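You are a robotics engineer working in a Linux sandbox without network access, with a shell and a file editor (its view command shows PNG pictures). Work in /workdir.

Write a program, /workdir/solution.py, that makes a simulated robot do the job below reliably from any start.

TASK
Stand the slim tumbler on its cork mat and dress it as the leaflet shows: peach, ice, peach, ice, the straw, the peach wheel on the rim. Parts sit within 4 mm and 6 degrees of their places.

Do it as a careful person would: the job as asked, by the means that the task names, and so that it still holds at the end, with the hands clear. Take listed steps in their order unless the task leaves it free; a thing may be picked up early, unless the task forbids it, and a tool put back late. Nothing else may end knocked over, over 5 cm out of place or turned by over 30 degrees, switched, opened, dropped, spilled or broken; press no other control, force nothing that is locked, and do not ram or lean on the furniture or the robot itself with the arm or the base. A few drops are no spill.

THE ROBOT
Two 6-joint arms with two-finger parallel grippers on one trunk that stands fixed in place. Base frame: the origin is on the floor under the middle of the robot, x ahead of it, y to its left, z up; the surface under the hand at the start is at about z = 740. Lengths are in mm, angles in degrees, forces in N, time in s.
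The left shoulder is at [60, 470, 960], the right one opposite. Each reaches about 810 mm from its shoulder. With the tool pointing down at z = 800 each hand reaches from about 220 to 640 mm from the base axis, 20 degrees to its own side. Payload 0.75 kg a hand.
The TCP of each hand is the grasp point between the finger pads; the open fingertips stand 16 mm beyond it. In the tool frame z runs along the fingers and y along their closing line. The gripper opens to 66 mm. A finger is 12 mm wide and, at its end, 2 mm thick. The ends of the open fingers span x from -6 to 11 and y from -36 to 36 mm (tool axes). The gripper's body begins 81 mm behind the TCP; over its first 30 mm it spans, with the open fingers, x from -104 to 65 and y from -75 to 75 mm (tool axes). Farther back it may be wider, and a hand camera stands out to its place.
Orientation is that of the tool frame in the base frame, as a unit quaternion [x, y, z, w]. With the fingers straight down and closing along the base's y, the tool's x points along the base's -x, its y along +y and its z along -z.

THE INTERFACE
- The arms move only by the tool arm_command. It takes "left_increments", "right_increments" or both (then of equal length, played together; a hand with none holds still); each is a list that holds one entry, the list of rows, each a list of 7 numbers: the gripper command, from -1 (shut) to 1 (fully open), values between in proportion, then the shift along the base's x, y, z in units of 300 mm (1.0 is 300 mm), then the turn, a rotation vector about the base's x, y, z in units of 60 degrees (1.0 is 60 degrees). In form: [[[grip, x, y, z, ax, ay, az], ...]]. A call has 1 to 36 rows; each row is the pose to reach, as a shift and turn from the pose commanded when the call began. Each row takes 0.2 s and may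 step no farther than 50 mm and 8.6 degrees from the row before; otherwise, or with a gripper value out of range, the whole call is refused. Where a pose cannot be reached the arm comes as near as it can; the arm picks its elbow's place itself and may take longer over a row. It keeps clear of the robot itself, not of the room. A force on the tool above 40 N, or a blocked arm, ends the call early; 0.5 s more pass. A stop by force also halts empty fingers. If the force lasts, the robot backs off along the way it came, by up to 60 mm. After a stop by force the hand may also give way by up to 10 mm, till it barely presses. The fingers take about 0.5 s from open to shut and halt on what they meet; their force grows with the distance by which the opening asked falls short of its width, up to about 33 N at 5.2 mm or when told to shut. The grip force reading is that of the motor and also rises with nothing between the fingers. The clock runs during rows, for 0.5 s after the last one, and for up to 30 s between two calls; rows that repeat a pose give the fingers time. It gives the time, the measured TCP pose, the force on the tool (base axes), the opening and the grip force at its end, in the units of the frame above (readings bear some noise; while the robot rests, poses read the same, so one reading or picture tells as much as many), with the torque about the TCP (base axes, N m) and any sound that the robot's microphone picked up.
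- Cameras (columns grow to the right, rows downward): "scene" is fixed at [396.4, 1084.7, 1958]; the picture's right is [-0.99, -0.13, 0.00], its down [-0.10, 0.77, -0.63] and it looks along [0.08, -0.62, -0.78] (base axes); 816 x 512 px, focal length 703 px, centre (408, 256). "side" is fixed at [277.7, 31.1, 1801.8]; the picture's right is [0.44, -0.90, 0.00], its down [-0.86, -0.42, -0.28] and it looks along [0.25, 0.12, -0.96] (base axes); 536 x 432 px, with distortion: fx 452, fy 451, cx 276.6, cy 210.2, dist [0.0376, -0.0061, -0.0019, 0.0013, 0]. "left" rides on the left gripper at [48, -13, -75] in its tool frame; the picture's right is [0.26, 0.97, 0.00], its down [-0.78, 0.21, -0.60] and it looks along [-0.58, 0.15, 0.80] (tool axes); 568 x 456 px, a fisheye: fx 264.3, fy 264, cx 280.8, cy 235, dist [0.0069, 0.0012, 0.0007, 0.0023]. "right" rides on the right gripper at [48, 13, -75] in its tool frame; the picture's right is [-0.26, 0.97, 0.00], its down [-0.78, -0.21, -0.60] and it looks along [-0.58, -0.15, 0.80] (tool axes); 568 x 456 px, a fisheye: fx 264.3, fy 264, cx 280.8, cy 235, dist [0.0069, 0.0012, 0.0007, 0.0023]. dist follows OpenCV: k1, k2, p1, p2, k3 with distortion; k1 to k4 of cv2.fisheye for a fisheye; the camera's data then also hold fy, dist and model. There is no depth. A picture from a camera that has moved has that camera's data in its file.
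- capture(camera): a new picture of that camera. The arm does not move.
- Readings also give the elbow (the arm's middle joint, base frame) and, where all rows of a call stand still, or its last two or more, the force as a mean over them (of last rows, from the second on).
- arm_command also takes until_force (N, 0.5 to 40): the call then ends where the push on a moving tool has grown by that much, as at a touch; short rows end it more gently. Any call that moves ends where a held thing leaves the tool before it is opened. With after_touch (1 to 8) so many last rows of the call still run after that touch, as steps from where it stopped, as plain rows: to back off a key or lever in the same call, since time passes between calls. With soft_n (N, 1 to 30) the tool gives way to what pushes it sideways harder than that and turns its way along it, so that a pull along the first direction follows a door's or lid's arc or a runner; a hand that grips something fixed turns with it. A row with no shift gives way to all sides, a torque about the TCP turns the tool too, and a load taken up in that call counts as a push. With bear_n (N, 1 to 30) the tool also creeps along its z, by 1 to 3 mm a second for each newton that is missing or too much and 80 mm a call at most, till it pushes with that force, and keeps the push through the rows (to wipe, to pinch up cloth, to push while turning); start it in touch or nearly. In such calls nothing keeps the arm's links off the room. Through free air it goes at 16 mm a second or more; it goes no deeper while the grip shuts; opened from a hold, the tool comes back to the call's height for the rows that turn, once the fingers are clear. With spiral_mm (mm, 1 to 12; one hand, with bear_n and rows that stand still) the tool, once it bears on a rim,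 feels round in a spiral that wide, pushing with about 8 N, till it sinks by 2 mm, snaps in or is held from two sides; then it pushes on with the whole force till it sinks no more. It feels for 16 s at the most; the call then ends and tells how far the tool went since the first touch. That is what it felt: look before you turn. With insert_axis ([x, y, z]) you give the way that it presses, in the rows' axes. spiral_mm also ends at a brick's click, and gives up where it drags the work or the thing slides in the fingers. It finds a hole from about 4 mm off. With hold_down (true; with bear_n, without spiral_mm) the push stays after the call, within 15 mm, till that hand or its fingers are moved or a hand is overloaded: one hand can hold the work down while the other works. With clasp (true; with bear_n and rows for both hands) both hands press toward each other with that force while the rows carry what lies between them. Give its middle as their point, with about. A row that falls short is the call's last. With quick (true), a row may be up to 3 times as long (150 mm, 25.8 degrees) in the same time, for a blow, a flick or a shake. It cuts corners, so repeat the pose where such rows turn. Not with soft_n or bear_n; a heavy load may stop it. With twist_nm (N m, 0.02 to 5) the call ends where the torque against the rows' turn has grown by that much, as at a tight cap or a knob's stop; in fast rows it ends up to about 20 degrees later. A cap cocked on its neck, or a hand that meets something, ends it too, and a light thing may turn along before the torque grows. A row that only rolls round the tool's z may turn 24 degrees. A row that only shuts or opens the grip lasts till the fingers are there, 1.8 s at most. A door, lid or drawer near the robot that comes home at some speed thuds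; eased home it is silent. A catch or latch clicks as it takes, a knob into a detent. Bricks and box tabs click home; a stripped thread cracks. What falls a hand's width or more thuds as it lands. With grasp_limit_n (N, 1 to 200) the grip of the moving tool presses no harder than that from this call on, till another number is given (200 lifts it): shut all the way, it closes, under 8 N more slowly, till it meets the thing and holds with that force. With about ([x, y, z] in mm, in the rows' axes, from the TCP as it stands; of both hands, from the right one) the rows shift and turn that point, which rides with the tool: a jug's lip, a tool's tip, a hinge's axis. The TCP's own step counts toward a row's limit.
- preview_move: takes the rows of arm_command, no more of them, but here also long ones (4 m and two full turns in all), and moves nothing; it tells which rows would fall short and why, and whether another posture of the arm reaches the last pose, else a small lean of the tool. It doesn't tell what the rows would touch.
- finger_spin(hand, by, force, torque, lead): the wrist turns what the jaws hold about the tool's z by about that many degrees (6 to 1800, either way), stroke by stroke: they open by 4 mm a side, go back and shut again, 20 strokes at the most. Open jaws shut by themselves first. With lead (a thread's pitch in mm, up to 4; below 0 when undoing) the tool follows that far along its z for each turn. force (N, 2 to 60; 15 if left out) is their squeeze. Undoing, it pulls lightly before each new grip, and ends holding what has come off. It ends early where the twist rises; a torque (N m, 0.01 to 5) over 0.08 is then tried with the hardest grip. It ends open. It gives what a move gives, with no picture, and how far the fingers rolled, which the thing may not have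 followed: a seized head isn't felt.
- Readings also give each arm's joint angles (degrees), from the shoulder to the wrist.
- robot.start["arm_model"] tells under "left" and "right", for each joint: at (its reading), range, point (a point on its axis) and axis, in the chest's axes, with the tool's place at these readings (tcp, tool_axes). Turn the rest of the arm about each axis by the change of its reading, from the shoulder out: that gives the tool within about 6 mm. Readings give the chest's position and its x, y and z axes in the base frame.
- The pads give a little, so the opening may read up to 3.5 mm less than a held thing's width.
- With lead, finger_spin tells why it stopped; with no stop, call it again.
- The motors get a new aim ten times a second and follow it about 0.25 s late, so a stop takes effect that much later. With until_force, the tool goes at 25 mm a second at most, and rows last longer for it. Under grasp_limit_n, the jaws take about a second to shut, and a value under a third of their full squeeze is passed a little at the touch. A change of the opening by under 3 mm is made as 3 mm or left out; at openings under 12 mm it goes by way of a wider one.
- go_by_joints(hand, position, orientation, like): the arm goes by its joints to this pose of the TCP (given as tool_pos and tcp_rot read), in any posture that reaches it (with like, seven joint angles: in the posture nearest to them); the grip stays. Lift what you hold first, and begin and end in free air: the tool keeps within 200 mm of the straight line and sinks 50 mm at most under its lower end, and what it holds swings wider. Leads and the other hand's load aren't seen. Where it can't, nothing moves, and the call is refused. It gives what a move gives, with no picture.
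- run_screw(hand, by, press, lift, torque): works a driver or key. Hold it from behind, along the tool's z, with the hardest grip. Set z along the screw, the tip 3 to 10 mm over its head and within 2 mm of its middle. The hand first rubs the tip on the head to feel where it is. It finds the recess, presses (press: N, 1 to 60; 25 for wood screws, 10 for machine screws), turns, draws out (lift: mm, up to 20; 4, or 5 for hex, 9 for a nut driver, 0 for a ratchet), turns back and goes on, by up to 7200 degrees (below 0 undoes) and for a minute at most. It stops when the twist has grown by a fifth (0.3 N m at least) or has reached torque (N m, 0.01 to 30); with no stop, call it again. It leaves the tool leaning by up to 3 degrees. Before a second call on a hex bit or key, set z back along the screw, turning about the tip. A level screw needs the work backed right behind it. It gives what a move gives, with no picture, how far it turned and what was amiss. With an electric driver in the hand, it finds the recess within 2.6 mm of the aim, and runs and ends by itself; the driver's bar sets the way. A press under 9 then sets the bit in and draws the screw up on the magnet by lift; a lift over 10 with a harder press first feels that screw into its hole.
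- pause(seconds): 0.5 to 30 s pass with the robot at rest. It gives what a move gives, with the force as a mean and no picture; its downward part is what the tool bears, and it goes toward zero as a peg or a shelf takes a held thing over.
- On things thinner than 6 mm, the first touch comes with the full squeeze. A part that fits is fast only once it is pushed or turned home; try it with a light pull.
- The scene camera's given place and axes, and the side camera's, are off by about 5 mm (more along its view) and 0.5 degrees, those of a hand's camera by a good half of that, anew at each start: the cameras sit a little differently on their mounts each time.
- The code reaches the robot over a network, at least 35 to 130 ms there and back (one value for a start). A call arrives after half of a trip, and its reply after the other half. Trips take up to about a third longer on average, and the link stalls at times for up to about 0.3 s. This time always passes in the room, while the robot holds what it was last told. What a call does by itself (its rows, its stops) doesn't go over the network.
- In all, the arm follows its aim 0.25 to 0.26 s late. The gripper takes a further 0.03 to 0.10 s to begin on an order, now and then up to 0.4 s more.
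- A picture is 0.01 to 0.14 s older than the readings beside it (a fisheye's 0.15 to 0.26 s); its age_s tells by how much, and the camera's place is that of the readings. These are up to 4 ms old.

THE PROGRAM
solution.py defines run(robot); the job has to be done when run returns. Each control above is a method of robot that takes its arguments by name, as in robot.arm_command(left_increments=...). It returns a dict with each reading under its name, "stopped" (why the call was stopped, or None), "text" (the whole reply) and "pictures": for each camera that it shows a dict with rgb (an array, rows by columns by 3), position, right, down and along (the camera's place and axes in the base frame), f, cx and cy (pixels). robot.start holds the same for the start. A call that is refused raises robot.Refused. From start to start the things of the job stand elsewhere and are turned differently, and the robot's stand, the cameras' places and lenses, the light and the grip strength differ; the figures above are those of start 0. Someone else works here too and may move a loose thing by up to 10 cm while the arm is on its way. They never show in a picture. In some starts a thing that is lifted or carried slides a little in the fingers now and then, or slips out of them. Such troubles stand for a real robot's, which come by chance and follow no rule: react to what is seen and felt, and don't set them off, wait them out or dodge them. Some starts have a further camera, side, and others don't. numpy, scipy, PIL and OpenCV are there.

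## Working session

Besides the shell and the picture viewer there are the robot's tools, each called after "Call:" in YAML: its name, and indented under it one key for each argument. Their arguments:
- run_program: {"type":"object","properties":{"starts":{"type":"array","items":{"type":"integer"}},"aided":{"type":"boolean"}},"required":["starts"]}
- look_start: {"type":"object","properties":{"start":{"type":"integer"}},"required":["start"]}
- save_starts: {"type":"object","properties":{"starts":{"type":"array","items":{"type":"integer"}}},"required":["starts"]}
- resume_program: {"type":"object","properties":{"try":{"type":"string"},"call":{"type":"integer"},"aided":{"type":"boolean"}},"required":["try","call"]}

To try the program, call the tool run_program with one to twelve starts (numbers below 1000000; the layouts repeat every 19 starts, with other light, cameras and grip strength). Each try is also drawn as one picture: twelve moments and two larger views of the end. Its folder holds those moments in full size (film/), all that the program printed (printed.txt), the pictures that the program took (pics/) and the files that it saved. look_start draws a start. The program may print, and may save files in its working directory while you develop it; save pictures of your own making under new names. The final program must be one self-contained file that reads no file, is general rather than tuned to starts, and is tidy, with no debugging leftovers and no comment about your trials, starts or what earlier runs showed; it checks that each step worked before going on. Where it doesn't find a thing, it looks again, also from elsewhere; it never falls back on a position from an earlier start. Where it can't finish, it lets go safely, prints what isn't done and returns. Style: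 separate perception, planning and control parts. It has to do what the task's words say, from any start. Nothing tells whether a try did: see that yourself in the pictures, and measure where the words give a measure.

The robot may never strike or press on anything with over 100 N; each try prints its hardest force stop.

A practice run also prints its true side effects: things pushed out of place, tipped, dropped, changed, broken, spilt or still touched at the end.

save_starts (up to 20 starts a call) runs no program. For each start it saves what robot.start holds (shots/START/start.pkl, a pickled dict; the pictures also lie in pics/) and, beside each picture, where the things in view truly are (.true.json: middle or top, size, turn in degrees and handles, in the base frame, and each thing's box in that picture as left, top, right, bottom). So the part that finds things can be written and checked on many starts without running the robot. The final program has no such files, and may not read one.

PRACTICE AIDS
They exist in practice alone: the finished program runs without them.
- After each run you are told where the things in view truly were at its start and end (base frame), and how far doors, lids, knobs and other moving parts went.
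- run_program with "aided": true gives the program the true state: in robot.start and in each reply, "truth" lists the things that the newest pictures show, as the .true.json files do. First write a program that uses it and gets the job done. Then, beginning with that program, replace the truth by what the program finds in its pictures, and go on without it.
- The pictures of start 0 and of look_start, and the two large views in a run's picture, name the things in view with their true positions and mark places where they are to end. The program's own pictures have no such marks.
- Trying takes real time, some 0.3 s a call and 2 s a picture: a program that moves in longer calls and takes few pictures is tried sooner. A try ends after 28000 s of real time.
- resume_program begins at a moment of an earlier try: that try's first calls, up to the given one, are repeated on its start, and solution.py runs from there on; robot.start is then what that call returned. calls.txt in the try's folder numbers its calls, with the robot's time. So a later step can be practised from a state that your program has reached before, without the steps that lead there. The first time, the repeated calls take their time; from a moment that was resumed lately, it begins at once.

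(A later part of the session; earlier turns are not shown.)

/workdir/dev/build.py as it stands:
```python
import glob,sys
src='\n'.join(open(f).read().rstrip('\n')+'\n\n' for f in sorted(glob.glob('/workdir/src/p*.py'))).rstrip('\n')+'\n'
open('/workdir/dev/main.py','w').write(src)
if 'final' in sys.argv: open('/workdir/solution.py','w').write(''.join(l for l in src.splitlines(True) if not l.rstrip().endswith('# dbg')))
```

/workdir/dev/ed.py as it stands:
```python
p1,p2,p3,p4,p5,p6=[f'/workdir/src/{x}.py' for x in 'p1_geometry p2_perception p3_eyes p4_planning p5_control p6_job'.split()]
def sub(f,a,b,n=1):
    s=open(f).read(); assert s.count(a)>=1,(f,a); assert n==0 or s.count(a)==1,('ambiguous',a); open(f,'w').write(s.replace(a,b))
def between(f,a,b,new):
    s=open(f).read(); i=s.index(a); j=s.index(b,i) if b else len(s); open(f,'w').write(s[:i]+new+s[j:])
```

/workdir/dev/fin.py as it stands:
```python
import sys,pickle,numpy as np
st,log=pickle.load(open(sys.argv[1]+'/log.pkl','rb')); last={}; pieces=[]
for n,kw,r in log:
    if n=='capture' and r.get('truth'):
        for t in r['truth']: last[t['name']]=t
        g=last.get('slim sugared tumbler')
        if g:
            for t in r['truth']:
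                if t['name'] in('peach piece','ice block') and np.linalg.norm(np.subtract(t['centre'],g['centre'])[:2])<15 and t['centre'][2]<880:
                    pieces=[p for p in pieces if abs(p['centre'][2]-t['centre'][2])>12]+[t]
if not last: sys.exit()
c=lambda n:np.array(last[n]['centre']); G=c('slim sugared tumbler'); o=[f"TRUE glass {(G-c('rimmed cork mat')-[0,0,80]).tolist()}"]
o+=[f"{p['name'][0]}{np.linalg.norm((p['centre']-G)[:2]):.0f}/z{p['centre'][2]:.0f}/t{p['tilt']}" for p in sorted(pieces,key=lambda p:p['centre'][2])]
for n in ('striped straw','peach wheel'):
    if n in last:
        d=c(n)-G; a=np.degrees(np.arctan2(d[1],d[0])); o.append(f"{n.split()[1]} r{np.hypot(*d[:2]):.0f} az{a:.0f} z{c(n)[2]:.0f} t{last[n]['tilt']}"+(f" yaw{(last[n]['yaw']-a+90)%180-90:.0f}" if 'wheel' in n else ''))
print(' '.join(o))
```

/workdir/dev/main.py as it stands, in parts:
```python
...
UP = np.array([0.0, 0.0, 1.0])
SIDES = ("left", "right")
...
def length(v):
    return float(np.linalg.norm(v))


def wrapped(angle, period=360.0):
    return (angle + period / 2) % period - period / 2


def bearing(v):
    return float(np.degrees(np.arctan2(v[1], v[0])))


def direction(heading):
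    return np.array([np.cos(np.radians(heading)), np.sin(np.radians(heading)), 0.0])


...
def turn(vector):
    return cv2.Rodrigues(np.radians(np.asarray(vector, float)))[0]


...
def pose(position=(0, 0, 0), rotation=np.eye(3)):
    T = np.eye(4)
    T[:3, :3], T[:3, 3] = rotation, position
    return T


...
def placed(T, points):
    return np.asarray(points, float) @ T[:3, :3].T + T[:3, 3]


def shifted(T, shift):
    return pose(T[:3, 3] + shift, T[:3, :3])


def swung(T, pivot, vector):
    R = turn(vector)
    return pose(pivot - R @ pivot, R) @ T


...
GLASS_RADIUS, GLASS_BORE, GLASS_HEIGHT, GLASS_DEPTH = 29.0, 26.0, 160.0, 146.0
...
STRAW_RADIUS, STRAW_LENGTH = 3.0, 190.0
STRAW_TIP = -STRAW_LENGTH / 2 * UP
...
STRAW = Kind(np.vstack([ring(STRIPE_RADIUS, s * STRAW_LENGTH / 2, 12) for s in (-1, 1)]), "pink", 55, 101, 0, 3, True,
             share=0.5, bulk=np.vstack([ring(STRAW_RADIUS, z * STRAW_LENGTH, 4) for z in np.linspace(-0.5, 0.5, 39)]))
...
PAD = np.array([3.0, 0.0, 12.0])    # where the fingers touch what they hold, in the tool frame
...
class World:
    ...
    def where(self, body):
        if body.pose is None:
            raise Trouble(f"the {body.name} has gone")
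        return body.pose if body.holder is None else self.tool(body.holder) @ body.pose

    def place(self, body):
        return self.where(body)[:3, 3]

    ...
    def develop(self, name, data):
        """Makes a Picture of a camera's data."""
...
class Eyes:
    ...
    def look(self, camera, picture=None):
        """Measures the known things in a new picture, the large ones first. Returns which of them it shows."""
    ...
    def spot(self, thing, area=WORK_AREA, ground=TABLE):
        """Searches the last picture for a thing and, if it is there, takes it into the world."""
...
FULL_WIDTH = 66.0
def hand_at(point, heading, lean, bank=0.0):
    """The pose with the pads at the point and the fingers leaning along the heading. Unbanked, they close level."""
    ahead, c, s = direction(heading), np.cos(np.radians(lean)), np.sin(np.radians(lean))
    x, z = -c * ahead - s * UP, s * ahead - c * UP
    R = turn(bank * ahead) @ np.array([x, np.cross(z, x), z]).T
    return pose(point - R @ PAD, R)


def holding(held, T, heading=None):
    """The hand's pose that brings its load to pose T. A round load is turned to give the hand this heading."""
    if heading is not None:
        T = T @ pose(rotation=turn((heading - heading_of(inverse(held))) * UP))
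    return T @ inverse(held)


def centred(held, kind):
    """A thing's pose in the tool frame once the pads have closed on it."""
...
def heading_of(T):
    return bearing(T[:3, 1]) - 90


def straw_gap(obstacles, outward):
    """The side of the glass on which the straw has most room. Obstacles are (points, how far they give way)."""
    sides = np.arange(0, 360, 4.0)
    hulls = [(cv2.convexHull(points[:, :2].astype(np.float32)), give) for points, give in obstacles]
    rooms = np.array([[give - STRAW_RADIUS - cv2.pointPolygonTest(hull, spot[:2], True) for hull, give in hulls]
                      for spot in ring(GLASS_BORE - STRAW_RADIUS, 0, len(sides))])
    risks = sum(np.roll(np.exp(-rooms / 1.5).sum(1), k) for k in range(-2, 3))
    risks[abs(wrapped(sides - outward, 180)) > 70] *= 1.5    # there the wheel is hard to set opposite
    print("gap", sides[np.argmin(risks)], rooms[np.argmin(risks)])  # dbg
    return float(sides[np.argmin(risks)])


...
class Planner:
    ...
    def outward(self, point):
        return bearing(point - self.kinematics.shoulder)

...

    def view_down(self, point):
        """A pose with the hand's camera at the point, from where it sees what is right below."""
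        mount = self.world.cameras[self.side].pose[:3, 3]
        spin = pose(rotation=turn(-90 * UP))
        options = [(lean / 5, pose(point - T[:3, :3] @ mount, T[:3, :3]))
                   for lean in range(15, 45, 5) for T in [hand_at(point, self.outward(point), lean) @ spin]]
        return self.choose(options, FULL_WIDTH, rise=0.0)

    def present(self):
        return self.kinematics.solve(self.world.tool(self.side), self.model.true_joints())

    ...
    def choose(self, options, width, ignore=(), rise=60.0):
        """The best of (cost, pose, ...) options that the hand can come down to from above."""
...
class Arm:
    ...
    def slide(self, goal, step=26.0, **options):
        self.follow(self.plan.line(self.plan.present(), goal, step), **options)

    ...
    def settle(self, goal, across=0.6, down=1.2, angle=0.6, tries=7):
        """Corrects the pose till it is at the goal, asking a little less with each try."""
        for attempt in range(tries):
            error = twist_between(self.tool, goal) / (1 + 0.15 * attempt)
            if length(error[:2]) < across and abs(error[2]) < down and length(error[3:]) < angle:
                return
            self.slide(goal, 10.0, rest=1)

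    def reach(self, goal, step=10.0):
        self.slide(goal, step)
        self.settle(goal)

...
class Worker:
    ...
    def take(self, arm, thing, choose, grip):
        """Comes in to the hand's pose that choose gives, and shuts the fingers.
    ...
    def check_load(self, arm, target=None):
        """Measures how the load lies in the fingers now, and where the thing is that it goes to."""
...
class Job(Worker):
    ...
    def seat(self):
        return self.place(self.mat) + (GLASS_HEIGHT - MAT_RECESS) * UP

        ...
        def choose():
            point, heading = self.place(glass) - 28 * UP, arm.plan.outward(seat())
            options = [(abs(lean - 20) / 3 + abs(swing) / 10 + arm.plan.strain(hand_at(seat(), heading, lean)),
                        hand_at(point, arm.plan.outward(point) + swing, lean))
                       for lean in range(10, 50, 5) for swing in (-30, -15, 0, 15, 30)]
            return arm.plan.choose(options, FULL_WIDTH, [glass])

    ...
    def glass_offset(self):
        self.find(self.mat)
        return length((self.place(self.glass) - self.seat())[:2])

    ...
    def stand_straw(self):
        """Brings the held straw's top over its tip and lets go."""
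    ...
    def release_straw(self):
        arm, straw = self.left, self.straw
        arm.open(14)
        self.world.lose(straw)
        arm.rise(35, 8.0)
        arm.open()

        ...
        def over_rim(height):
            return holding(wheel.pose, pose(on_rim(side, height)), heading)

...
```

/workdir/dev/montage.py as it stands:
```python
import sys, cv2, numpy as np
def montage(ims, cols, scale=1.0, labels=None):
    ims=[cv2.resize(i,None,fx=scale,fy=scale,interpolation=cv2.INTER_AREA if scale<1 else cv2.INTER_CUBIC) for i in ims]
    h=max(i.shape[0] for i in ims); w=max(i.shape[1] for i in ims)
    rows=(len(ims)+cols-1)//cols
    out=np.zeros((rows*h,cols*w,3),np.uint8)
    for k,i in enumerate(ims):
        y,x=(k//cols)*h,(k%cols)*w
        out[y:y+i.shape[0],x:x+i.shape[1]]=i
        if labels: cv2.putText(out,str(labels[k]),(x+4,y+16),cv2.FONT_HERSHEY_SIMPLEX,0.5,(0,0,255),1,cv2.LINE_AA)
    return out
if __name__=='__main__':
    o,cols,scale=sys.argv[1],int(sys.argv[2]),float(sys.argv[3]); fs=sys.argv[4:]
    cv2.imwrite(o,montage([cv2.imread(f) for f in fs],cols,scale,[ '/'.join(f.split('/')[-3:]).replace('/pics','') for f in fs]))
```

```bash
cd /workdir && cat src/p5_control.py && sed -n 1,250p src/p6_job.py
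```

```text
# ======================================================================================
# Control
# ======================================================================================

class Arm:
    """Drives one arm. Its joints stick, so each command leads the way that a joint is going."""
    PLAY = np.array([0.10, 0.72, 0.13, 0.13, 0.18, 0.11])   # the lead that a joint needs to move
    MOST_ROWS = 34

    def __init__(self, robot, world, side):
        self.robot, self.world, self.side = robot, world, side
        self.plan, self.model = Planner(world, side), world.arms[side]
        self.opening, self.held_width = FULL_WIDTH, 0.0
        self.forget_command()

    @property
    def tool(self):
        return self.world.tool(self.side)

    @property
    def width(self):
        return self.model.width

    def forget_command(self):
        self.command, self.lead = self.model.joints.copy(), np.zeros(6)

    def play(self, joints):
        T, _, points = self.model.kinematics.forward(joints)
        reach = length((placed(T, [0, 0, -100]) - points[1])[:2])
        return self.PLAY * [1, reach / 525, 1, 1, 1, 1]

    def send(self, commands, **options):
        """Plays joint commands as rows. Returns why the call was stopped, or None."""
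        forward = self.model.kinematics.forward
        start = forward(self.command)[0]
        rows = [[float(self.opening / 33 - 1), *map(float, twist_between(start, forward(q)[0]) / ([300] * 3 + [60] * 3))]
                for q in commands]
        try:
            reply = self.robot.arm_command(**{self.side + "_increments": [rows]}, **options)
        except self.robot.Refused as refusal:
            raise Trouble(f"a move was refused: {refusal}")
        self.world.read(reply)
        self.command = commands[-1]
        if reply["stopped"]:
            self.forget_command()
        return reply["stopped"]

    def follow(self, path, rest=2, **options):
        """Moves along a path of true joint angles, then rests for some rows."""
        joints, command, commands = self.plan.present(), self.command, []
        for following in path:
            step, play = following - joints, self.play(following)
            lead = np.clip(self.lead + step * play / 0.025, -play, play)
            command = command + step + lead - self.lead
            commands.append(command)
            joints, self.lead = following, lead
        commands += [command] * rest
        for first in range(0, len(commands), self.MOST_ROWS):
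            stopped = self.send(commands[first:first + self.MOST_ROWS], **options)
            if stopped:
                raise Trouble(f"the {self.side} arm was stopped: {stopped}")

    def slide(self, goal, step=26.0, **options):
        self.follow(self.plan.line(self.plan.present(), goal, step), **options)

    def rise(self, height, step=26.0):
        self.slide(self.plan.within_reach(shifted(self.tool, height * UP)), step)

    def travel(self, goal, **options):
        self.follow(self.plan.route(goal, self.width, **options))

    def settle(self, goal, across=0.6, down=1.2, angle=0.6, tries=7):
        """Corrects the pose till it is at the goal, asking a little less with each try."""
        for attempt in range(tries):
            error = twist_between(self.tool, goal) / (1 + 0.15 * attempt)
            if length(error[:2]) < across and abs(error[2]) < down and length(error[3:]) < angle:
                return
            self.slide(goal, 10.0, rest=1)

    def reach(self, goal, step=10.0):
        self.slide(goal, step)
        self.settle(goal)

    def open(self, width=FULL_WIDTH, **options):
        self.opening = min(width, FULL_WIDTH)
        self.send([self.command] * 2, **options)

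    def bears(self, force):
        """Whether the fingers press harder than this. A close reading is taken again."""
        readings = [self.model.squeeze]
        while len(readings) < 3 and abs(np.mean(readings) - force) < 0.5:
            self.send([self.command])
            readings.append(self.model.squeeze)
        return np.mean(readings) > force

    def shut(self, force):
        """Shuts the fingers with this force at most."""
        self.opening = 0.0
        self.send([self.command] * 3, grasp_limit_n=force)
        for _ in range(6):
            before = self.width
            self.send([self.command] * 2)
            if abs(self.width - before) < 0.3:
                break

    def prime(self):
        """Readies the empty fingers for a pinch.

        Under 10 mm they move in steps of 2 mm. They land as far over an even width as twice the
        fraction of their opening, so they close on nothing till that is well short of the next one.
        """
        for _ in range(30):
            self.open(16, grasp_limit_n=200)
            print("prime", self.width)  # dbg
            if 0.45 < self.width % 1 < 0.75:
                break
            self.open(8)

    def pinch(self, width):
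        """Closes on a thin, soft thing that shutting would crush, by asking for hardly less than its width."""
        asked = width - 0.15
        for attempt in range(8):
            self.open(16)
            self.open(asked)
            print("pinch", round(asked, 2), self.width, self.model.squeeze)  # dbg
            if self.bears(max(0.9 - 0.1 * attempt, 0.5)) or self.width < 0.8 * width:
                break
            asked = np.clip(self.width + 0.2, 0.9 * width, asked)
# ======================================================================================
# The job: finding, taking and carrying
# ======================================================================================

@dataclass
class Grip:
    """How a thing is taken."""
    opening: float          # of the fingers on their way in
    width: float            # of the thing between them
    depth: float            # how far the thing stands out over the pads
    force: float = None     # to shut the fingers with; none for a pinch


class Worker:
    """The skills that the steps share."""
    HOMES = {PEACH: "board", WHEEL: "board", ICE: "pan", STRAW: "stand"}
    CLOSE_VIEWS = [(140, 25, 0), (110, 30, 30), (110, 30, -30)]     # height, lean, swing
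    LOOKOUTS = {"left": [(540, 310), (450, 90), (560, 520), (620, 130), (400, 300), (400, 520)],
                "right": [(520, -110), (420, -200), (420, 0)]}
    PARKING = {"left": (400, 480), "right": (400, -340)}

    def __init__(self, robot):
        self.robot = robot
        self.world = World(robot.start)
        self.eyes = Eyes(robot, self.world)
        self.arms = {side: Arm(robot, self.world, side) for side in SIDES}
        self.left, self.right = self.arms["left"], self.arms["right"]
        self.things, self.where, self.place = self.world.things, self.world.where, self.world.place
        self.done, self.doubts = set(), {}

    def park(self, arm):
        point = np.array([*self.PARKING[arm.side], 1010.0])
        goal = hand_at(point, arm.plan.outward(point), 15)
        if length(twist_between(arm.tool, goal)) > 30:
            arm.travel(goal)

    def survey(self):
        """Takes stock with the fixed cameras and from over the middle of the table."""
        large = [self.things[name] for name in ("glass", "mat", "board", "pan", "stand")]
        for camera, data in self.robot.start["pictures"].items():
            if camera not in SIDES:
                self.eyes.look(camera, self.world.develop(camera, data))
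                for thing in large:
                    if thing.pose is None:
                        self.eyes.spot(thing)
        self.park(self.right)
        self.view(self.left, np.array([*self.LOOKOUTS["left"][0], TABLE]), 290)

    def view(self, arm, point, height, lean=15.0, swing=0.0):
        """Looks at a place with a hand's camera, and drops from the world what is plainly not there."""
        arm.travel(arm.plan.view(point * [1, 1, 0] + TABLE * UP, height, lean, swing))
        for thing, seen in self.eyes.look(arm.side).items():
            if seen is False and thing.holder is None and thing.fit.visible > 0.8:
                print("gone", thing.name, round(thing.fit.support, 2))  # dbg
                self.world.lose(thing)

    def find(self, thing):
        """Searches from one viewpoint after another till the thing's place is known."""
        if thing.pose is None and not any(self.search(thing)):
            raise Trouble(f"the {thing.name} is not to be found")

    def search(self, thing):
        arm = self.right if thing.kind in (STAND, STRAW) else self.left
        small, last = thing.kind in self.HOMES, thing.last_place
        if small:
            home = self.things[self.HOMES[thing.kind]]
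            for height, lean, swing in self.CLOSE_VIEWS:
                self.find(home)
                self.view(arm, self.place(home), height + 110 * (thing.kind is STRAW), lean, swing)
                if home.pose is not None:
                    self.spot_contents(home)
                yield thing.pose is not None
        elif last is not None:
            yield self.eyes.spot(thing, around(last, 130))
        if last is not None:
            self.view(arm, last, 200 if small else 290)
            yield self.eyes.spot(thing, around(last, 160))
        for point in self.LOOKOUTS[arm.side]:
            for camera in self.world.cameras.keys() - set(SIDES) if not small else ():
                self.eyes.look(camera)
                yield self.eyes.spot(thing)
            self.view(arm, np.array([*point, TABLE]), 200 if small else 290)
            yield self.eyes.spot(thing)

    def spot_contents(self, home):
        for name in ("wheel", "peach 1", "peach 2", "ice 1", "ice 2", "straw"):
            thing, point = self.things[name], self.place(home)
            if self.HOMES[thing.kind] == home.name and thing.pose is None and thing not in self.done:
                if thing.kind is STRAW:
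                    self.eyes.spot_at(thing, pose(point + (STRAW.height - STAND.height) * UP), [3, 3, 0.3, 2, 2, 0])
                else:
                    self.eyes.spot(thing, around(point, 1.4 * home.kind.radius), self.world.ground(point))

    def miss(self, thing):
        if thing.holder is None:
            self.world.lose(thing)
        raise Trouble(f"the {thing.name} is not where it was")

    def verify(self, thing, seen):
        """Fails if a thing was missing in a picture, unless it has been found at this place since such a doubt."""
        if seen[thing] is False and length(self.place(thing) - self.doubts.get(thing, 0)) > 8:
            self.doubts[thing] = self.place(thing)
            self.miss(thing)

    def confirm(self, arm, thing):
        self.verify(thing, self.eyes.look(arm.side))

    def take(self, arm, thing, choose, grip):
        """Comes in to the hand's pose that choose gives, and shuts the fingers.

        The hand comes down from above, but to the straw along the fingers, which keeps it in sight.
        """
        def backed(distance):
            T = self.where(thing) @ grasp
            return shifted(T, distance * (-T[:3, 2] if thing.kind is STRAW else UP))

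        grasp = inverse(self.where(thing)) @ choose()
        arm.opening = FULL_WIDTH
        arm.travel(arm.plan.within_reach(backed(grip.depth + 70)))
        self.world.loosen(thing.span, [1.5, 1.5, 0, 0, 0, 0])
        self.confirm(arm, thing)
        if not grip.force:
            arm.prime()
        arm.opening = grip.opening
        grasp = inverse(self.where(thing)) @ choose()
        for distance in (grip.depth + 35, grip.depth + 12, 0):
            arm.slide(backed(distance), 14.0)
            if distance < grip.depth + 20:
                arm.settle(backed(distance))
            self.confirm(arm, thing)
        arm.settle(backed(0), across=1.0, down=1.5, angle=1.0)
        held = inverse(arm.tool) @ self.where(thing)
        if grip.force:
            arm.shut(grip.force)
        else:
            arm.pinch(grip.width)
        print("took", thing.name, "off", (held @ grasp)[:3, 3], "width", arm.width)  # dbg
        if not (-5 < arm.width - grip.width < 6 and arm.bears(0.4)):
            arm.open(grip.opening)
            arm.slide(backed(grip.depth + 12), 14.0)
            self.miss(thing)
        self.world.put(thing, centred(held, thing.kind), [0.8, 0.5, 0.8, 0.7, 1.0, 1.0], arm.side)
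        arm.held_width = arm.width
        if thing.kind is STRAW:
            self.eyes.stripes = None
            self.check_load(arm)

    def check_load(self, arm, target=None):
        """Measures how the load lies in the fingers now, and where the thing is that it goes to."""
        thing = self.world.load(arm.side)
        lever = thing.pose[:3, 3] - PAD
        self.world.loosen(thing.span, [0.05 if thing.kind is STRAW else 0.4, 0.1, 0.6, 0.2, 0.7, 0.2], lever)
        seen = self.eyes.look(arm.side)
        if (arm.width < 0.6 * arm.held_width
                or thing.kind in (WHEEL, STRAW) and not (self.eyes.shows_load(thing) and arm.bears(0.25))):
            self.world.lose(thing)
            raise Trouble(f"the {thing.name} has slipped out of the fingers")
        if seen[thing] is False and thing.kind is not ICE:
            self.world.loosen(thing.span, [5, 0.5, 8, 2, 8, 2], lever)
            seen[thing] = self.world.measure(self.eyes.picture, thing)
            print("slid?", thing.name, seen[thing])  # dbg
        self.verify(target, seen)

    def set_down(self, arm):
        """Lowers the load onto a free place of the table and lets go."""
        thing = self.world.load(arm.side)
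        height = TABLE + 1 - thing.kind.bulk[:, 2].min()
        points = np.array(list(itertools.product(range(400, 640, 40), range(-200, 640, 40), [height])))
        options = [(length(point - self.place(thing)) / 20, holding(thing.pose, pose(point), arm.plan.outward(point)))
                   for point in points]
        goal = arm.plan.choose(options, FULL_WIDTH)
        arm.travel(shifted(goal, 20 * UP), level=True)
        arm.reach(goal, 6.0)
        arm.open()
        self.world.lose(thing)
        arm.rise(60)

    def recover(self):
        """Finds out what the hands still hold."""
        for arm in self.arms.values():
            with suppress(Trouble):
                if self.world.load(arm.side) is not None:
                    self.check_load(arm)
            if self.world.load(arm.side) is None and arm.opening < 15:
                arm.open(arm.width + 10)

    def withdraw(self):
        """Empties the hands and takes them clear."""
        for arm in self.arms.values():
            with suppress(Trouble):
                if self.world.load(arm.side) is not None:
                    self.set_down(arm)
                arm.open()
                self.park(arm)


# ======================================================================================
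# The job: its steps
# ======================================================================================

class Job(Worker):
    TRIES = 8
    PIECES = ("peach 1", "ice 1", "peach 2", "ice 2")
    PIECE_GRIPS = {PEACH: Grip(40, PEACH_SIDE, 11, force=3), ICE: Grip(48, ICE_SIDE, 18, force=12)}
    GLASS_GRIP = Grip(FULL_WIDTH, 2 * GLASS_RADIUS, 28, force=25)
    STRAW_GRIP = Grip(40, 2 * STRAW_RADIUS, 12)
    WHEEL_GRIP = Grip(30, WHEEL_THICKNESS, 13)

    def __init__(self, robot):
        super().__init__(robot)
        self.glass, self.mat, self.straw, self.wheel = (self.things[n] for n in ("glass", "mat", "straw", "wheel"))
        self.filled, self.obstacles = 0.0, []

    def seat(self):
        return self.place(self.mat) + (GLASS_HEIGHT - MAT_RECESS) * UP

    def stand_glass(self):
        arm, glass, mat, seat = self.left, self.glass, self.mat, self.seat

        def choose():
            point, heading = self.place(glass) - 28 * UP, arm.plan.outward(seat())
            options = [(abs(lean - 20) / 3 + abs(swing) / 10 + arm.plan.strain(hand_at(seat(), heading, lean)),
                        hand_at(point, arm.plan.outward(point) + swing, lean))
                       for lean in range(10, 50, 5) for swing in (-30, -15, 0, 15, 30)]
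            return arm.plan.choose(options, FULL_WIDTH, [glass])

        def over_seat(height):
            return holding(glass.pose, pose(seat() + height * UP), arm.plan.outward(seat()))

        self.find(mat)
        if glass.holder is None:
            self.find(glass)
            self.take(arm, glass, choose, self.GLASS_GRIP)
            arm.rise(26, 10.0)
        self.check_load(arm)
        arm.travel(over_seat(22), level=True, step=14.0, gap=10.0)
        for height in (14, 9, 9):
            self.check_load(arm, mat)
            self.world.measure_foot(self.eyes.picture)
            arm.reach(over_seat(height), 8.0)
        for height in (3, -2):
            arm.slide(over_seat(height), 3.0)
        foot = placed(self.where(glass), -GLASS_HEIGHT * UP)
        arm.open()
        self.world.put(glass, pose([*foot[:2], seat()[2]]), [2, 2, 1, 0.15, 0.15, 0])
        self.world.loosen(mat.span, [1.5, 1.5, 0, 0, 0, 0])
        for height in (0, 60):
            arm.rise(height, 14.0)
            self.confirm(arm, glass)
            self.world.measure_foot(self.eyes.picture)
```

```bash
cd /workdir && sed -n 250,560p src/p6_job.py; cat dev/stub.py dev/harness.py
```

```text
            self.world.measure_foot(self.eyes.picture)
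        print("glass offset", self.place(glass) - seat())  # dbg
        if length(self.place(glass) - seat()) > 3.2:
            raise Trouble("the glass is not in the middle of its mat")

    def find_glass(self):
        """Finds the glass, and stands it back on its mat if it has been moved off."""
        self.find(self.glass)
        if self.world.load("left") is None and self.glass_offset() > 6:
            self.view(self.left, self.place(self.mat), 290)
            if self.glass_offset() > 6:
                self.stand_glass()

    def glass_offset(self):
        self.find(self.mat)
        return length((self.place(self.glass) - self.seat())[:2])

    def lost_at_glass(self, thing):
        return (thing.pose is None and thing.last_place is not None
                and length((thing.last_place - self.place(self.glass))[:2]) < 70)

    def look_into_glass(self, aside=0.0):
        self.left.opening = FULL_WIDTH
        self.left.travel(self.left.plan.view_down(self.place(self.glass) + 120 * UP + aside))
        self.confirm(self.left, self.glass)

    def has_landed(self, piece):
        """Looks for the piece in the glass, and notes how it lies."""
        self.look_into_glass()
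        T = self.eyes.spot_in_glass(piece, GLASS_DEPTH - self.filled - 15)
        if T is not None:
            self.filled += 30.5
            self.obstacles.append((placed(T, piece.kind.shape), 1.5 if piece.kind is ICE else 0.0))
            self.done.add(piece)
        return T is not None

    def add_piece(self, piece):
        arm, glass, grip = self.left, self.glass, self.PIECE_GRIPS[piece.kind]
        raised = grip.width / 2 - grip.depth    # the pads over the piece's middle

        def choose():
            T, over = self.where(piece), self.place(glass) + 50 * UP
            costs = {lean: abs(lean - 18) / 3 + min(arm.plan.strain(hand_at(over, arm.plan.outward(over), lean)), 30)
                     for lean in range(0, 55, 6)}
            options = [(cost + abs(askew) / 2 + abs(bank),
                        hand_at(T[:3, 3] + raised * UP, bearing(T[:3, 0]) + quarter + askew, lean, bank))
                       for (lean, cost), quarter, askew, bank
                       in itertools.product(costs.items(), (0, 90, 180, 270), (0, -12, 12), (0, -9, 9))]
            return arm.plan.choose(options, grip.opening, [piece])

        def over_glass(height):
            return holding(piece.pose, pose(self.place(glass) + height * UP), arm.plan.outward(self.place(glass)))

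        self.find_glass()
        if self.lost_at_glass(piece) and self.has_landed(piece):
            return
        if piece.holder is None:
            self.find(piece)
            self.take(arm, piece, choose, grip)
            arm.rise(45)
        self.check_load(arm)
        arm.travel(over_glass(52))
        for height in (26, 26, 10, 2.5 - raised):
            self.check_load(arm, glass)
            arm.reach(over_glass(height))
        arm.open(grip.width + 9)
        self.world.lose(piece)
        arm.rise(35, 12.0)
        if not self.has_landed(piece):
            raise Trouble(f"the {piece.name} has not landed in the glass")

    def fetch_straw(self):
        arm, straw = self.right, self.straw

        def choose():
            T = self.where(straw)
            heading = arm.plan.outward(T[:3, 3]) - bearing(T[:3, 0])
            options = [(abs(swing - 30) / 10 + abs(lean - 70) / 5, T @ hand_at(0 * UP, heading + swing, lean))
                       for swing in range(-45, 61, 15) for lean in (60, 70)]
            return arm.plan.choose(options, 40, [straw], rise=110)

        self.park(self.left)
        self.find(straw)
        self.take(arm, straw, choose, self.STRAW_GRIP)
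        for _ in range(3):
            arm.slide(shifted(arm.tool, 24 * self.where(straw)[:3, 2]), 8.0)
            self.check_load(arm)

    def hand_over(self):
        giver, taker, straw = self.right, self.left, self.straw
        meeting = pose((420, 0, 930), turn(25 * direction(190)))
        giver.travel(holding(straw.pose, meeting, 90))
        self.check_load(giver)

        def choose():
            T = self.where(straw)
            facing = heading_of(inverse(T) @ giver.tool) + 180
            return T @ hand_at((STRAW_LENGTH / 2 - self.STRAW_GRIP.depth) * UP, facing, 29)

        self.take(taker, straw, choose, self.STRAW_GRIP)
        giver.open(30)
        giver.slide(giver.tool @ pose((0, 0, -50)), 14.0)
        giver.opening = FULL_WIDTH
        self.park(giver)

    def sink_straw(self, side):
        """Slides the straw down along the wall till it stops. Returns how deep its tip has got."""
        arm, straw, glass = self.left, self.straw, self.glass
        out = direction(side)

        def upright(depth):
            centre = self.place(glass) + 18 * out + (STRAW_LENGTH / 2 - depth) * UP
            return holding(straw.pose, pose(centre), arm.plan.outward(centre))

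        def depth_of_tip():
            return self.place(glass)[2] - placed(self.where(straw), STRAW_TIP)[2]

        self.check_load(arm)
        arm.travel(upright(-25))
        for depth in (-8, -8, 8):
            self.check_load(arm, glass)
            arm.reach(upright(depth), 7.0)
        entry = shifted(upright(0), 2.5 * out - self.place(glass))
        room = placed(entry, PAD)[2] - 14
        start, slid = straw.pose, 0.0
        for depth in [*np.arange(9, min(GLASS_DEPTH + 4, room), 11.5), min(GLASS_DEPTH + 4, room)]:
            goal = shifted(entry, self.place(glass) - depth * UP)
            goal = swung(goal, placed(goal, PAD), (1.8 + depth / 60) * np.cross(out, UP))
            arm.slide(goal, 6.0, rest=1)
            arm.settle(goal, across=1.5, down=5.0, angle=1.0, tries=2)
            self.check_load(arm)
            before, slid = slid, placed(inverse(start), PAD)[2] - placed(inverse(straw.pose), PAD)[2]
            print("  straw", depth, round(depth_of_tip(), 1), "slid", round(slid, 1), round(straw.fit.support, 2))  # dbg
            if slid - before > 3 or slid > 7:
                break
        return depth_of_tip()

    def stand_straw(self):
        """Brings the held straw's top over its tip and lets go."""
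        arm, T = self.left, self.where(self.straw)
        tip = placed(T, STRAW_TIP)
        goal = swung(arm.tool, tip, angle_between(T[:3, 2], UP) * unit(np.cross(T[:3, 2], UP)))
        arm.slide(goal, 3.0)
        arm.settle(goal, across=0.5, down=2.0, angle=0.6)
        self.check_load(arm)
        self.release_straw()

    def release_straw(self):
        arm, straw = self.left, self.straw
        arm.open(14)
        self.world.lose(straw)
        arm.rise(35, 8.0)
        arm.open()

    def straw_in_glass(self):
        """Looks for the straw in the glass, from over the far side."""
        straw = self.straw
        near = straw.last_place if straw.pose is None else self.place(straw)
        self.look_into_glass(20 * direction(bearing(self.place(self.glass) - near)))
        self.world.lose(straw)
        return self.eyes.spot_straw_in_glass(straw)

    def right_straw(self):
        """Takes the straw again and stands it up, if it has tipped over."""
        arm, straw = self.left, self.straw

        def choose():
            T = self.where(straw)
            heading, top = arm.plan.outward(T[:3, 3]) - bearing(T[:3, 0]), STRAW_LENGTH / 2 - self.STRAW_GRIP.depth
            options = [(abs(swing) / 10, T @ hand_at(top * UP, heading + swing, 29)) for swing in (0, -20, 20)]
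            return arm.plan.choose(options, 40, [straw], rise=30)

        for allowed in (1.5, 4.5, 4.5, 4.5, 5.0):
            if angle_between(straw.pose[:3, 2], UP) < allowed:
                return
            with suppress(Trouble):
                self.take(arm, straw, choose, self.STRAW_GRIP)
                self.stand_straw()
            if arm.opening < 15:
                self.release_straw()
            if not self.straw_in_glass():
                raise Trouble("the straw does not show in the glass")

    def add_straw(self):
        arm, straw, glass = self.left, self.straw, self.glass
        self.find_glass()
        if not (self.lost_at_glass(straw) and self.straw_in_glass()):
            if straw.holder is None:
                self.fetch_straw()
            if straw.holder == "right":
                self.hand_over()
            side = straw_gap(self.obstacles, arm.plan.outward(self.place(glass)))
            depth = self.sink_straw(side)
            if depth < GLASS_DEPTH - 20:
                self.obstacles.append((ring(4, -depth) + GLASS_BORE * direction(side), 0.0))
                arm.rise(depth + 20, 10.0)
                raise Trouble("a piece is in the straw's way")
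            self.stand_straw()
            if not self.straw_in_glass():
                raise Trouble("the straw does not show in the glass")
        self.right_straw()
        self.done.add(straw)

    def wheel_is_seated(self):
        T = self.where(self.wheel)
        offset = T[:3, 3] - self.place(self.glass)
        error = length([length(offset[:2]) - RIM_RADIUS, offset[2] - WHEEL_RADIUS + WHEEL_SLIT])
        askew = angle_between(np.cross(offset, UP), T[:3, 1])
        print("wheel seat", round(length(offset[:2]), 1), round(offset[2], 1), round(wrapped(bearing(T[:3, 0]) - bearing(offset), 180), 1), round(min(askew, 180 - askew), 1))  # dbg
        return error < 3.5 and min(askew, 180 - askew) < 5.5

    def add_wheel(self):
        arm, wheel, glass = self.left, self.wheel, self.glass

        def on_rim(side, height):
            return self.place(glass) + RIM_RADIUS * direction(side) + (WHEEL_RADIUS - WHEEL_SLIT + height) * UP

        def places(held):
            opposite = bearing(self.place(glass) - self.place(self.straw))
            return [(abs(side - opposite) / 6, holding(held, pose(on_rim(side, 0)), side + flip), side, side + flip)
                    for side, flip in itertools.product(opposite + np.arange(-90, 91, 15), (0, 180))]

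        def choose():
            T, options = self.where(wheel), []
            for lean in range(0, 50, 5):
                grasp = hand_at(12 * UP, 0, lean)
                cost = abs(lean - 22) / 3 + min(cost + arm.plan.strain(shifted(at, 45 * UP))
                                                for cost, at, *_ in places(inverse(grasp)) if cost < 6)
                options += [(min(cost, 50), T @ hand_at(12 * UP, flip, lean)) for flip in (0, 180)]
            return arm.plan.choose(options, 30, [wheel], rise=40)

        def over_rim(height):
            return holding(wheel.pose, pose(on_rim(side, height)), heading)

        self.find_glass()
        if self.straw.pose is None and not self.straw_in_glass():
            raise Trouble("the straw does not show in the glass")
        if wheel.holder is None:
            self.find(wheel)
            self.take(arm, wheel, choose, self.WHEEL_GRIP)
            arm.rise(40, 8.0)
        self.check_load(arm)
        _, side, heading = arm.plan.choose(places(wheel.pose), 22, [glass], rise=45)
        arm.travel(over_rim(45))
        for height in (27, 27, 13, 4):
            self.check_load(arm, glass)
            arm.reach(over_rim(height), 5.0)
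            print("  wheel", height, wheel.pose[:3, 3], round(wheel.fit.visible, 2), round(wheel.fit.support, 2))  # dbg
        self.check_load(arm)
        if self.place(wheel)[2] > on_rim(side, 9)[2]:
            arm.rise(25, 8.0)
            raise Trouble("the wheel's slit has not taken the rim")
        arm.slide(over_rim(-1.5), 3.0)
        seated = self.where(wheel)
        arm.open(arm.width + 10)
        self.world.put(wheel, seated, [1.5, 1.5, 1.5, 0.7, 0.7, 2])
        arm.rise(35, 8.0)
        arm.open()
        self.confirm(arm, wheel)
        self.look_into_glass()
        self.confirm(arm, wheel)
        if not self.wheel_is_seated():
            raise Trouble("the wheel does not sit right on the rim")

    def inspect(self):
        """Tells what has come out of place since its step was done."""
        if not self.straw_in_glass() or angle_between(self.straw.pose[:3, 2], UP) > 6:
            print("Not done: the straw does not stand upright.")
        if self.glass_offset() > 4:
            print("Not done: the glass is not in the middle of its mat.")

    def complete(self, step):
        self.doubts.clear()
        for _ in range(self.TRIES):
            try:
                step()
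                return True
            except Trouble as trouble:
                print(f"Trying again, as {trouble}.")
                self.recover()
        return False

    def steps(self):
        pieces = [(name, partial(self.add_piece, self.things[name])) for name in self.PIECES]
        return [("the survey", self.survey), ("the glass on its mat", self.stand_glass), *pieces,
                ("the straw", self.add_straw), ("the wheel", self.add_wheel), ("the last look", self.inspect)]

    def run(self):
        steps = self.steps()
        for index, (title, step) in enumerate(steps):
            if not self.complete(step):
                print("Not done:", ", ".join(title for title, _ in steps[index:]))
                break
        self.withdraw()
        self.eyes.look("scene")  # dbg


def run(robot):
    Job(robot).run()
import sys; sys.path.insert(0,'/workdir/dev')
import harness
def run(robot): harness.run(robot,harness.with_states)
import sys, pickle, shutil, traceback, time, numpy as np, builtins
np.set_printoptions(precision=1,suppress=True,linewidth=190)
QUIET=False
class Stop(BaseException): pass
class Rec:
    def __init__(s,robot): s.r=robot; s.start=robot.start; s.Refused=robot.Refused; s.log=[]
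    def __getattr__(s,name):
        def call(**kw):
            try: rep=getattr(s.r,name)(**kw)
            except s.Refused as e: s.log.append((name,kw,('refused',str(e)))); raise
            s.log.append((name,kw,rep))
            if rep.get('stopped'): print('  STOP',rep['stopped'])
            return rep
        return call
def run(robot,entry=None):
    shutil.copy('/workdir/dev/main.py','main_used.py')
    import main
    r=Rec(robot); pr=builtins.print; t0=time.process_time()
    dbg=open('dbg.txt','w')
    def p(*a,**k):
        pr(f'[{len(r.log)}]',*a,file=dbg,flush=True)
        if not QUIET and str(a[0]).startswith(('Try','Not','slid')): pr(f'[{len(r.log)}]',*a,**k)
    main.print=p
    try: (entry or main.run)(r)
    except Stop: pass
    except Exception: traceback.print_exc(limit=-3,file=sys.stdout)
    finally:
        pr('calls',len(r.log),'pics',sum(l[0]=='capture' for l in r.log),'cpu',round(time.process_time()-t0))
        pickle.dump((r.start,r.log),open('log.pkl','wb'))

KINDS='MAT GLASS BOARD PAN STAND PEACH ICE WHEEL STRAW'.split()
def save_state(m,job,path):
    class P(pickle.Pickler):
        def persistent_id(s,o):
            if o is job.robot: return 'robot'
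            if isinstance(o,m.Kind):
                for k in KINDS:
                    if o is getattr(m,k): return k
    pic=job.eyes.picture; job.eyes.picture=None
    P(open(path,'wb')).dump(job); job.eyes.picture=pic
def load_state(m,robot,path):
    class U(pickle.Unpickler):
        def persistent_load(s,k): return robot if k=='robot' else getattr(m,k)
    return U(open(path,'rb')).load()
def with_states(r):
    import main as m
    orig=m.Job.complete
    def complete(job,step):
        ok=orig(job,step); save_state(m,job,f'state_{len(r.log)}.pkl'); return ok
    m.Job.complete=complete
    try: m.run(r)
    finally: m.Job.complete=orig
def resumer(path,first,last=99,prep=None):
    def entry(r):
        import main as m
        job=load_state(m,r,path); open('resume.txt','w').write(repr((path,first,last)))
        steps=job.steps; job.steps=lambda:steps()[first:last]
        if prep: prep(m,job)
        orig=m.Job.complete
        def complete(j,step):
            ok=orig(j,step); s=j.__dict__.pop('steps'); save_state(m,j,f'state_{len(r.log)}.pkl'); j.steps=s; return ok
        m.Job.complete=complete
        try: job.run()
        finally: m.Job.complete=orig
    return entry
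```

```bash
cd /workdir && ls; ls start0 start0/pics; cat dev/sm.sh dev/res.sh; ls runs | tail -12
```

```text
dev
pics
runs
shots
solution.py
src
start0
tmp
start0:
pics

start0/pics:
000_left.json
000_left.png
000_right.json
000_right.png
000_scene.json
000_scene.png
000_side.json
000_side.png
#!/bin/bash
# summary of runs
for d in /workdir/runs/$1_*; do echo "== $(basename $d) pinches: $(grep "pinch\|took" $d/dbg.txt | awk '/pinch/{n++} /took/{if(n)printf "%d ",n; n=0}')"; grep -v "  straw \|load\|  wheel\|pinch\|prime\|Trying\|took\|in glass [pi]\|slid?" $d/dbg.txt | cut -c1-90 | sed 's/array//; s/  */ /g' | tr '\n' ';'; echo; python /workdir/dev/fin.py $d; done
#!/bin/bash
# res.sh RUNFOLDER CALL FIRST [LAST]
cat > /workdir/solution.py <<F
import sys; sys.path.insert(0,'/workdir/dev')
import harness
def run(robot): harness.run(robot,harness.resumer('/workdir/runs/$1/state_$2.pkl',$3,${4:-99}))
F
058_start15
058_start16
058_start17
058_start18
059_start13
059_start16
059_start18
059_start19
059_start20
059_start21
059_start22
059_start23
```

View /workdir/start0/pics/000_scene.png

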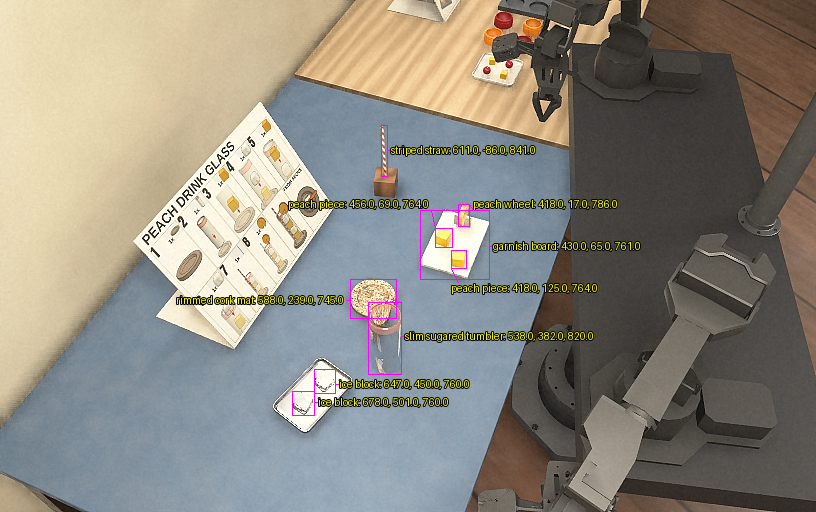

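```bash
cd /workdir/dev && cat > e1.py <<'EOF'
from ed import *
# ordered fixed cameras
sub(p6,"""            for camera in self.world.cameras.keys() - set(SIDES) if not small else ():
""","""            for camera in () if small else self.fixed_cameras:
""")
sub(p6,"""        self.done, self.doubts = set(), {}
""","""        self.fixed_cameras = [camera for camera in self.world.cameras if camera not in SIDES]
        self.done, self.doubts, self.attempt = set(), {}, 0
""")
sub(p6,"""        for camera, data in self.robot.start["pictures"].items():
            if camera not in SIDES:
                self.eyes.look(camera, self.world.develop(camera, data))
                for thing in large:
                    if thing.pose is None:
                        self.eyes.spot(thing)
""","""        for camera in self.fixed_cameras:
            self.eyes.look(camera, self.world.develop(camera, self.robot.start["pictures"][camera]))
            for thing in large:
                if thing.pose is None:
                    self.eyes.spot(thing)
""")
sub(p6,"for _ in range(self.TRIES):","for self.attempt in range(self.TRIES):")
sub(p6,"""        if length(self.place(glass) - seat()) > 3.2:""","""        if self.glass_offset() > 2.2 + 0.25 * self.attempt:""")
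# view_down heights
between(p4,"    def view_down","    def present",'''    def view_down(self, point):
        """A pose with the hand's camera at or over the point, from where it sees what is right below."""
        mount = self.world.cameras[self.side].pose[:3, 3]
        spin = pose(rotation=turn(-90 * UP))
        options = [(lean / 5 + higher / 3, pose(point + higher * UP - T[:3, :3] @ mount, T[:3, :3]))
                   for lean, higher in itertools.product(range(15, 45, 5), (0, 15, 30))
                   for T in [hand_at(point, self.outward(point), lean) @ spin]]
        return self.choose(options, FULL_WIDTH, rise=0.0)

''')
sub(p4,"""    risks[abs(wrapped(sides - outward, 180)) > 70] *= 1.5    # there the wheel is hard to set opposite
""","""    askew = abs(wrapped(sides - outward, 180))      # the hand works best in line with the arm
    risks = risks * np.where(askew > 70, 1.5, 1.0) + 0.25 * (askew > 45)
""")
between(p6,"    def stand_straw","    def release_straw",'''    def stand_straw(self, side):
        """Stands the held straw upright at the wall on this side, and lets go.

        It can swivel between the pads. So they close along the wall, and lean its tip against it.
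        """
        arm, straw, glass = self.left, self.straw, self.glass
        out = direction(side)

        def upright(heading, play, height):
            tip = self.place(glass) + (GLASS_BORE - STRAW_RADIUS - play) * out + (height - GLASS_DEPTH) * UP
            goal = holding(centred(straw.pose, STRAW), pose(tip - STRAW_TIP), heading)
            pads, swivel = placed(goal, PAD), goal[:3, 1]
            goal = swung(goal, pads, 1.5 * np.sign(np.cross(out, UP) @ swivel) * swivel)
            return shifted(goal, max(self.place(glass)[2] + 10 - pads[2], 0) * UP)

        options = [(max(abs(wrapped(heading - side, 180)) - 25, 0) / 5 + abs(swing) / 30, upright(heading, 2, 3), heading)
                   for swing in range(-60, 61, 10) for heading in [heading_of(arm.tool) + swing]]
        lifted, heading = arm.plan.choose(options, 14, [glass], rise=35)
        print("stand", round(side), round(wrapped(heading - side, 180)), round(wrapped(heading - heading_of(arm.tool))))  # dbg
        arm.slide(lifted, 6.0)
        self.check_load(arm, glass)
        goal = upright(heading, 0.7, -2)
        arm.slide(goal, 3.0)
        arm.settle(goal, across=0.5, down=2.0, angle=0.5)
        self.check_load(arm)
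        self.release_straw()

''')
sub(p6,"""                self.take(arm, straw, choose, self.STRAW_GRIP)
                self.stand_straw()
""","""                side = bearing(placed(straw.pose, STRAW_TIP) - self.place(self.glass))
                self.take(arm, straw, choose, self.STRAW_GRIP)
                self.stand_straw(side)
""")
sub(p6,"""            self.stand_straw()
            if not""","""            self.stand_straw(side)
            if not""")
sub(p6,"        arm.slide(over_rim(-1.5), 3.0)\n","        arm.reach(over_rim(0), 3.0)\n")
EOF
python e1.py && python build.py && cat sthist.py && cat show.py && cat t20.py && ls ../runs/059_start20 && cat ../runs/059_start20/dbg.txt | grep -v "load\|prime\|pinch" | head -60
```

```text
import sys,pickle,glob,numpy as np
for d in sorted(sum([glob.glob(f'/workdir/runs/{a}*') for a in sys.argv[1:]],[])):
    try: st,log=pickle.load(open(d+'/log.pkl','rb'))
    except: continue
    o=[];G=None;w=66;prev=None
    for k,(n,kw,r) in enumerate(log):
        if isinstance(r,tuple): continue
        w=r.get('left_grip_width',w)
        if n=='capture' and r.get('truth'):
            T={t['name']:t for t in r['truth']}
            if 'slim sugared tumbler' in T: G=np.array(T['slim sugared tumbler']['centre'])
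            s=T.get('striped straw')
            if s and G is not None:
                c=s['centre']-G
                if np.hypot(*c[:2])<30 and c[2]<36:
                    x=f"{'H' if w<8 else 'f'}({np.hypot(*c[:2]):.0f},{np.degrees(np.arctan2(c[1],c[0])):.0f},{c[2]:.0f})t{s['tilt']}"
                    if x!=prev: o.append(f"{k}:{x}")
                    prev=x
    if o: print(d[14:],' '.join(o))
"""show.py RUN 'list of call numbers or None' [cols] [scale] [cur]"""
from replay import *
a=sys.argv; m,S,log=play(a[1],'cur' in a)
from util import *
want=eval(a[2]) if len(a)>2 else None
ims=[];lab=[]
for s in S:
    W=s['after']
    if want is None:
        o=[]
        for n,v in s['seen'].items():
            t=W.things[n]
            if v is None: continue
            tt=trues(s['truth'],n); e=''
            if tt:
                d=[W.where(t)[:3,3]-true_pose(x,t.kind)[:3,3] for x in tt]; e=str(min(d,key=length).round(1).tolist()).replace(' ','')
            o.append(f"{n[:2]+n[-1]}{'' if v else ' MISS'} {t.fit.support:.2f}{e}")
        print(s['k'],s['pic'].camera[:2],' '.join(o))
    elif s['k'] in want or want=='all':
        k=float(a[4]) if len(a)>4 else 1
        ims.append(overlay(W,s['pic'],{W.things[n]:v for n,v in s['seen'].items()},k)); lab.append(s['k'])
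if ims: cv2.imwrite('/workdir/tmp/a.png',montage(ims,int(a[3]) if len(a)>3 else 3,1,lab))
from replay import *
import cv2
from montage import montage
ims=[];lab=[]
for run,ks in eval(sys.argv[1]):
    m,S,log=play(run)
    for s in S:
        if s['k'] in ks:
            p=s['pic']; r,g,b=np.moveaxis(p.rgb,-1,0); W=s['after']
            print(run,s['k'],'gain',W.gains[p.camera].round(2),'raw max',np.quantile(p.data['rgb'].reshape(-1,3),0.999,axis=0))
            c=r-2*g+b
            v=np.stack([np.clip(-c*5,0,255),np.zeros_like(c),np.clip(c*5,0,255)],-1).astype(np.uint8)
            ims+=[np.clip(p.rgb[...,::-1],0,255).astype(np.uint8),v]; lab+=[s['k']]*2
cv2.imwrite('/workdir/tmp/a.png',montage(ims,4,0.72,lab))
calls.txt
dbg.txt
film
film.png
log.pkl
main_used.py
pics
printed.txt
solution.py
state_139.pkl
state_184.pkl
state_235.pkl
state_299.pkl
state_3.pkl
state_539.pkl
state_600.pkl
state_602.pkl
state_87.pkl
[18] took glass off [-0.3 -0.2 -1.4] width 57.1
[39] Trying again, as the glass is not where it was.
[63] took glass off [-0.4 -0.1  1. ] width 57.1
[87] glass offset [-0.4 -0.6 -0.5]
[89] gone board 0.49
[111] took peach 1 off [-0.1  0.5 -0.4] width 26.2
[139] in glass peach 1 0.61 (array([  -2.8,    3.9, -130.8]), -5)
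[159] took ice 1 off [-0.9  0.8  0.2] width 30.4
[184] in glass ice 1 0.62 (array([  -0.5,   -3.9, -100.6]), 42)
[200] took peach 2 off [ 0.3  0.6 -1.7] width 26.6
[235] in glass peach 2 0.66 (array([  2.5,   7.9, -70.2]), -21)
[253] took ice 2 off [-0.6 -0.9 -0.1] width 31.6
[271] Trying again, as the glass is not where it was.
[299] in glass ice 2 0.33 (array([  4. ,   3.5, -39.9]), -21)
[327] took straw off [-0.2  0.5 -1. ] width 5.5
[414] took straw off [1.1 0.5 0.3] width 5.8
[418] gap 164.0 [2.7 3.8 4.1 7.3]
[436] Trying again, as the glass is not where it was.
[440] gap 164.0 [2.7 3.8 4.1 7.3]
[472]   straw 9.0 7.9 slid 0.9 0.86
[476]   straw 20.5 18.3 slid 0.7 0.86
[478]   straw 32.0 32.7 slid 0.5 0.86
[484]   straw 43.5 44.9 slid 0.3 0.86
[489]   straw 55.0 57.1 slid -0.0 0.86
[493]   straw 66.5 66.2 slid -0.1 0.86
[497]   straw 78.0 75.6 slid -0.1 0.86
[501]   straw 89.5 89.2 slid -0.1 0.86
[504]   straw 101.0 102.5 slid 0.2 0.86
[509] Trying again, as the straw has slipped out of the fingers.
[512] straw in glass 0.2 1.9 [-21.8   2.  -51.1]
[530] took straw off [ 0.4  0.6 -0.7] width 5.5
[539] straw in glass 0.17 1.8 [-20.3   1.6 -51. ]
[565] took wheel off [ 1.  -1.1  0.6] width 9.6
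[572]   wheel 27 [ 9.4 -0.2 23.5] 0.59 0.95
[577]   wheel 27 [ 9.5 -0.2 23.4] 0.59 0.85
[584]   wheel 13 [ 9.5 -0.2 23.4] 0.59 0.85
[591]   wheel 4 [ 9.8 -0.2 23.5] 0.59 0.82
[600] wheel seat 27.7 5.3 0.3 0.3
[602] straw in glass 0.23 0.9 [-22.6   4.  -51. ]
```

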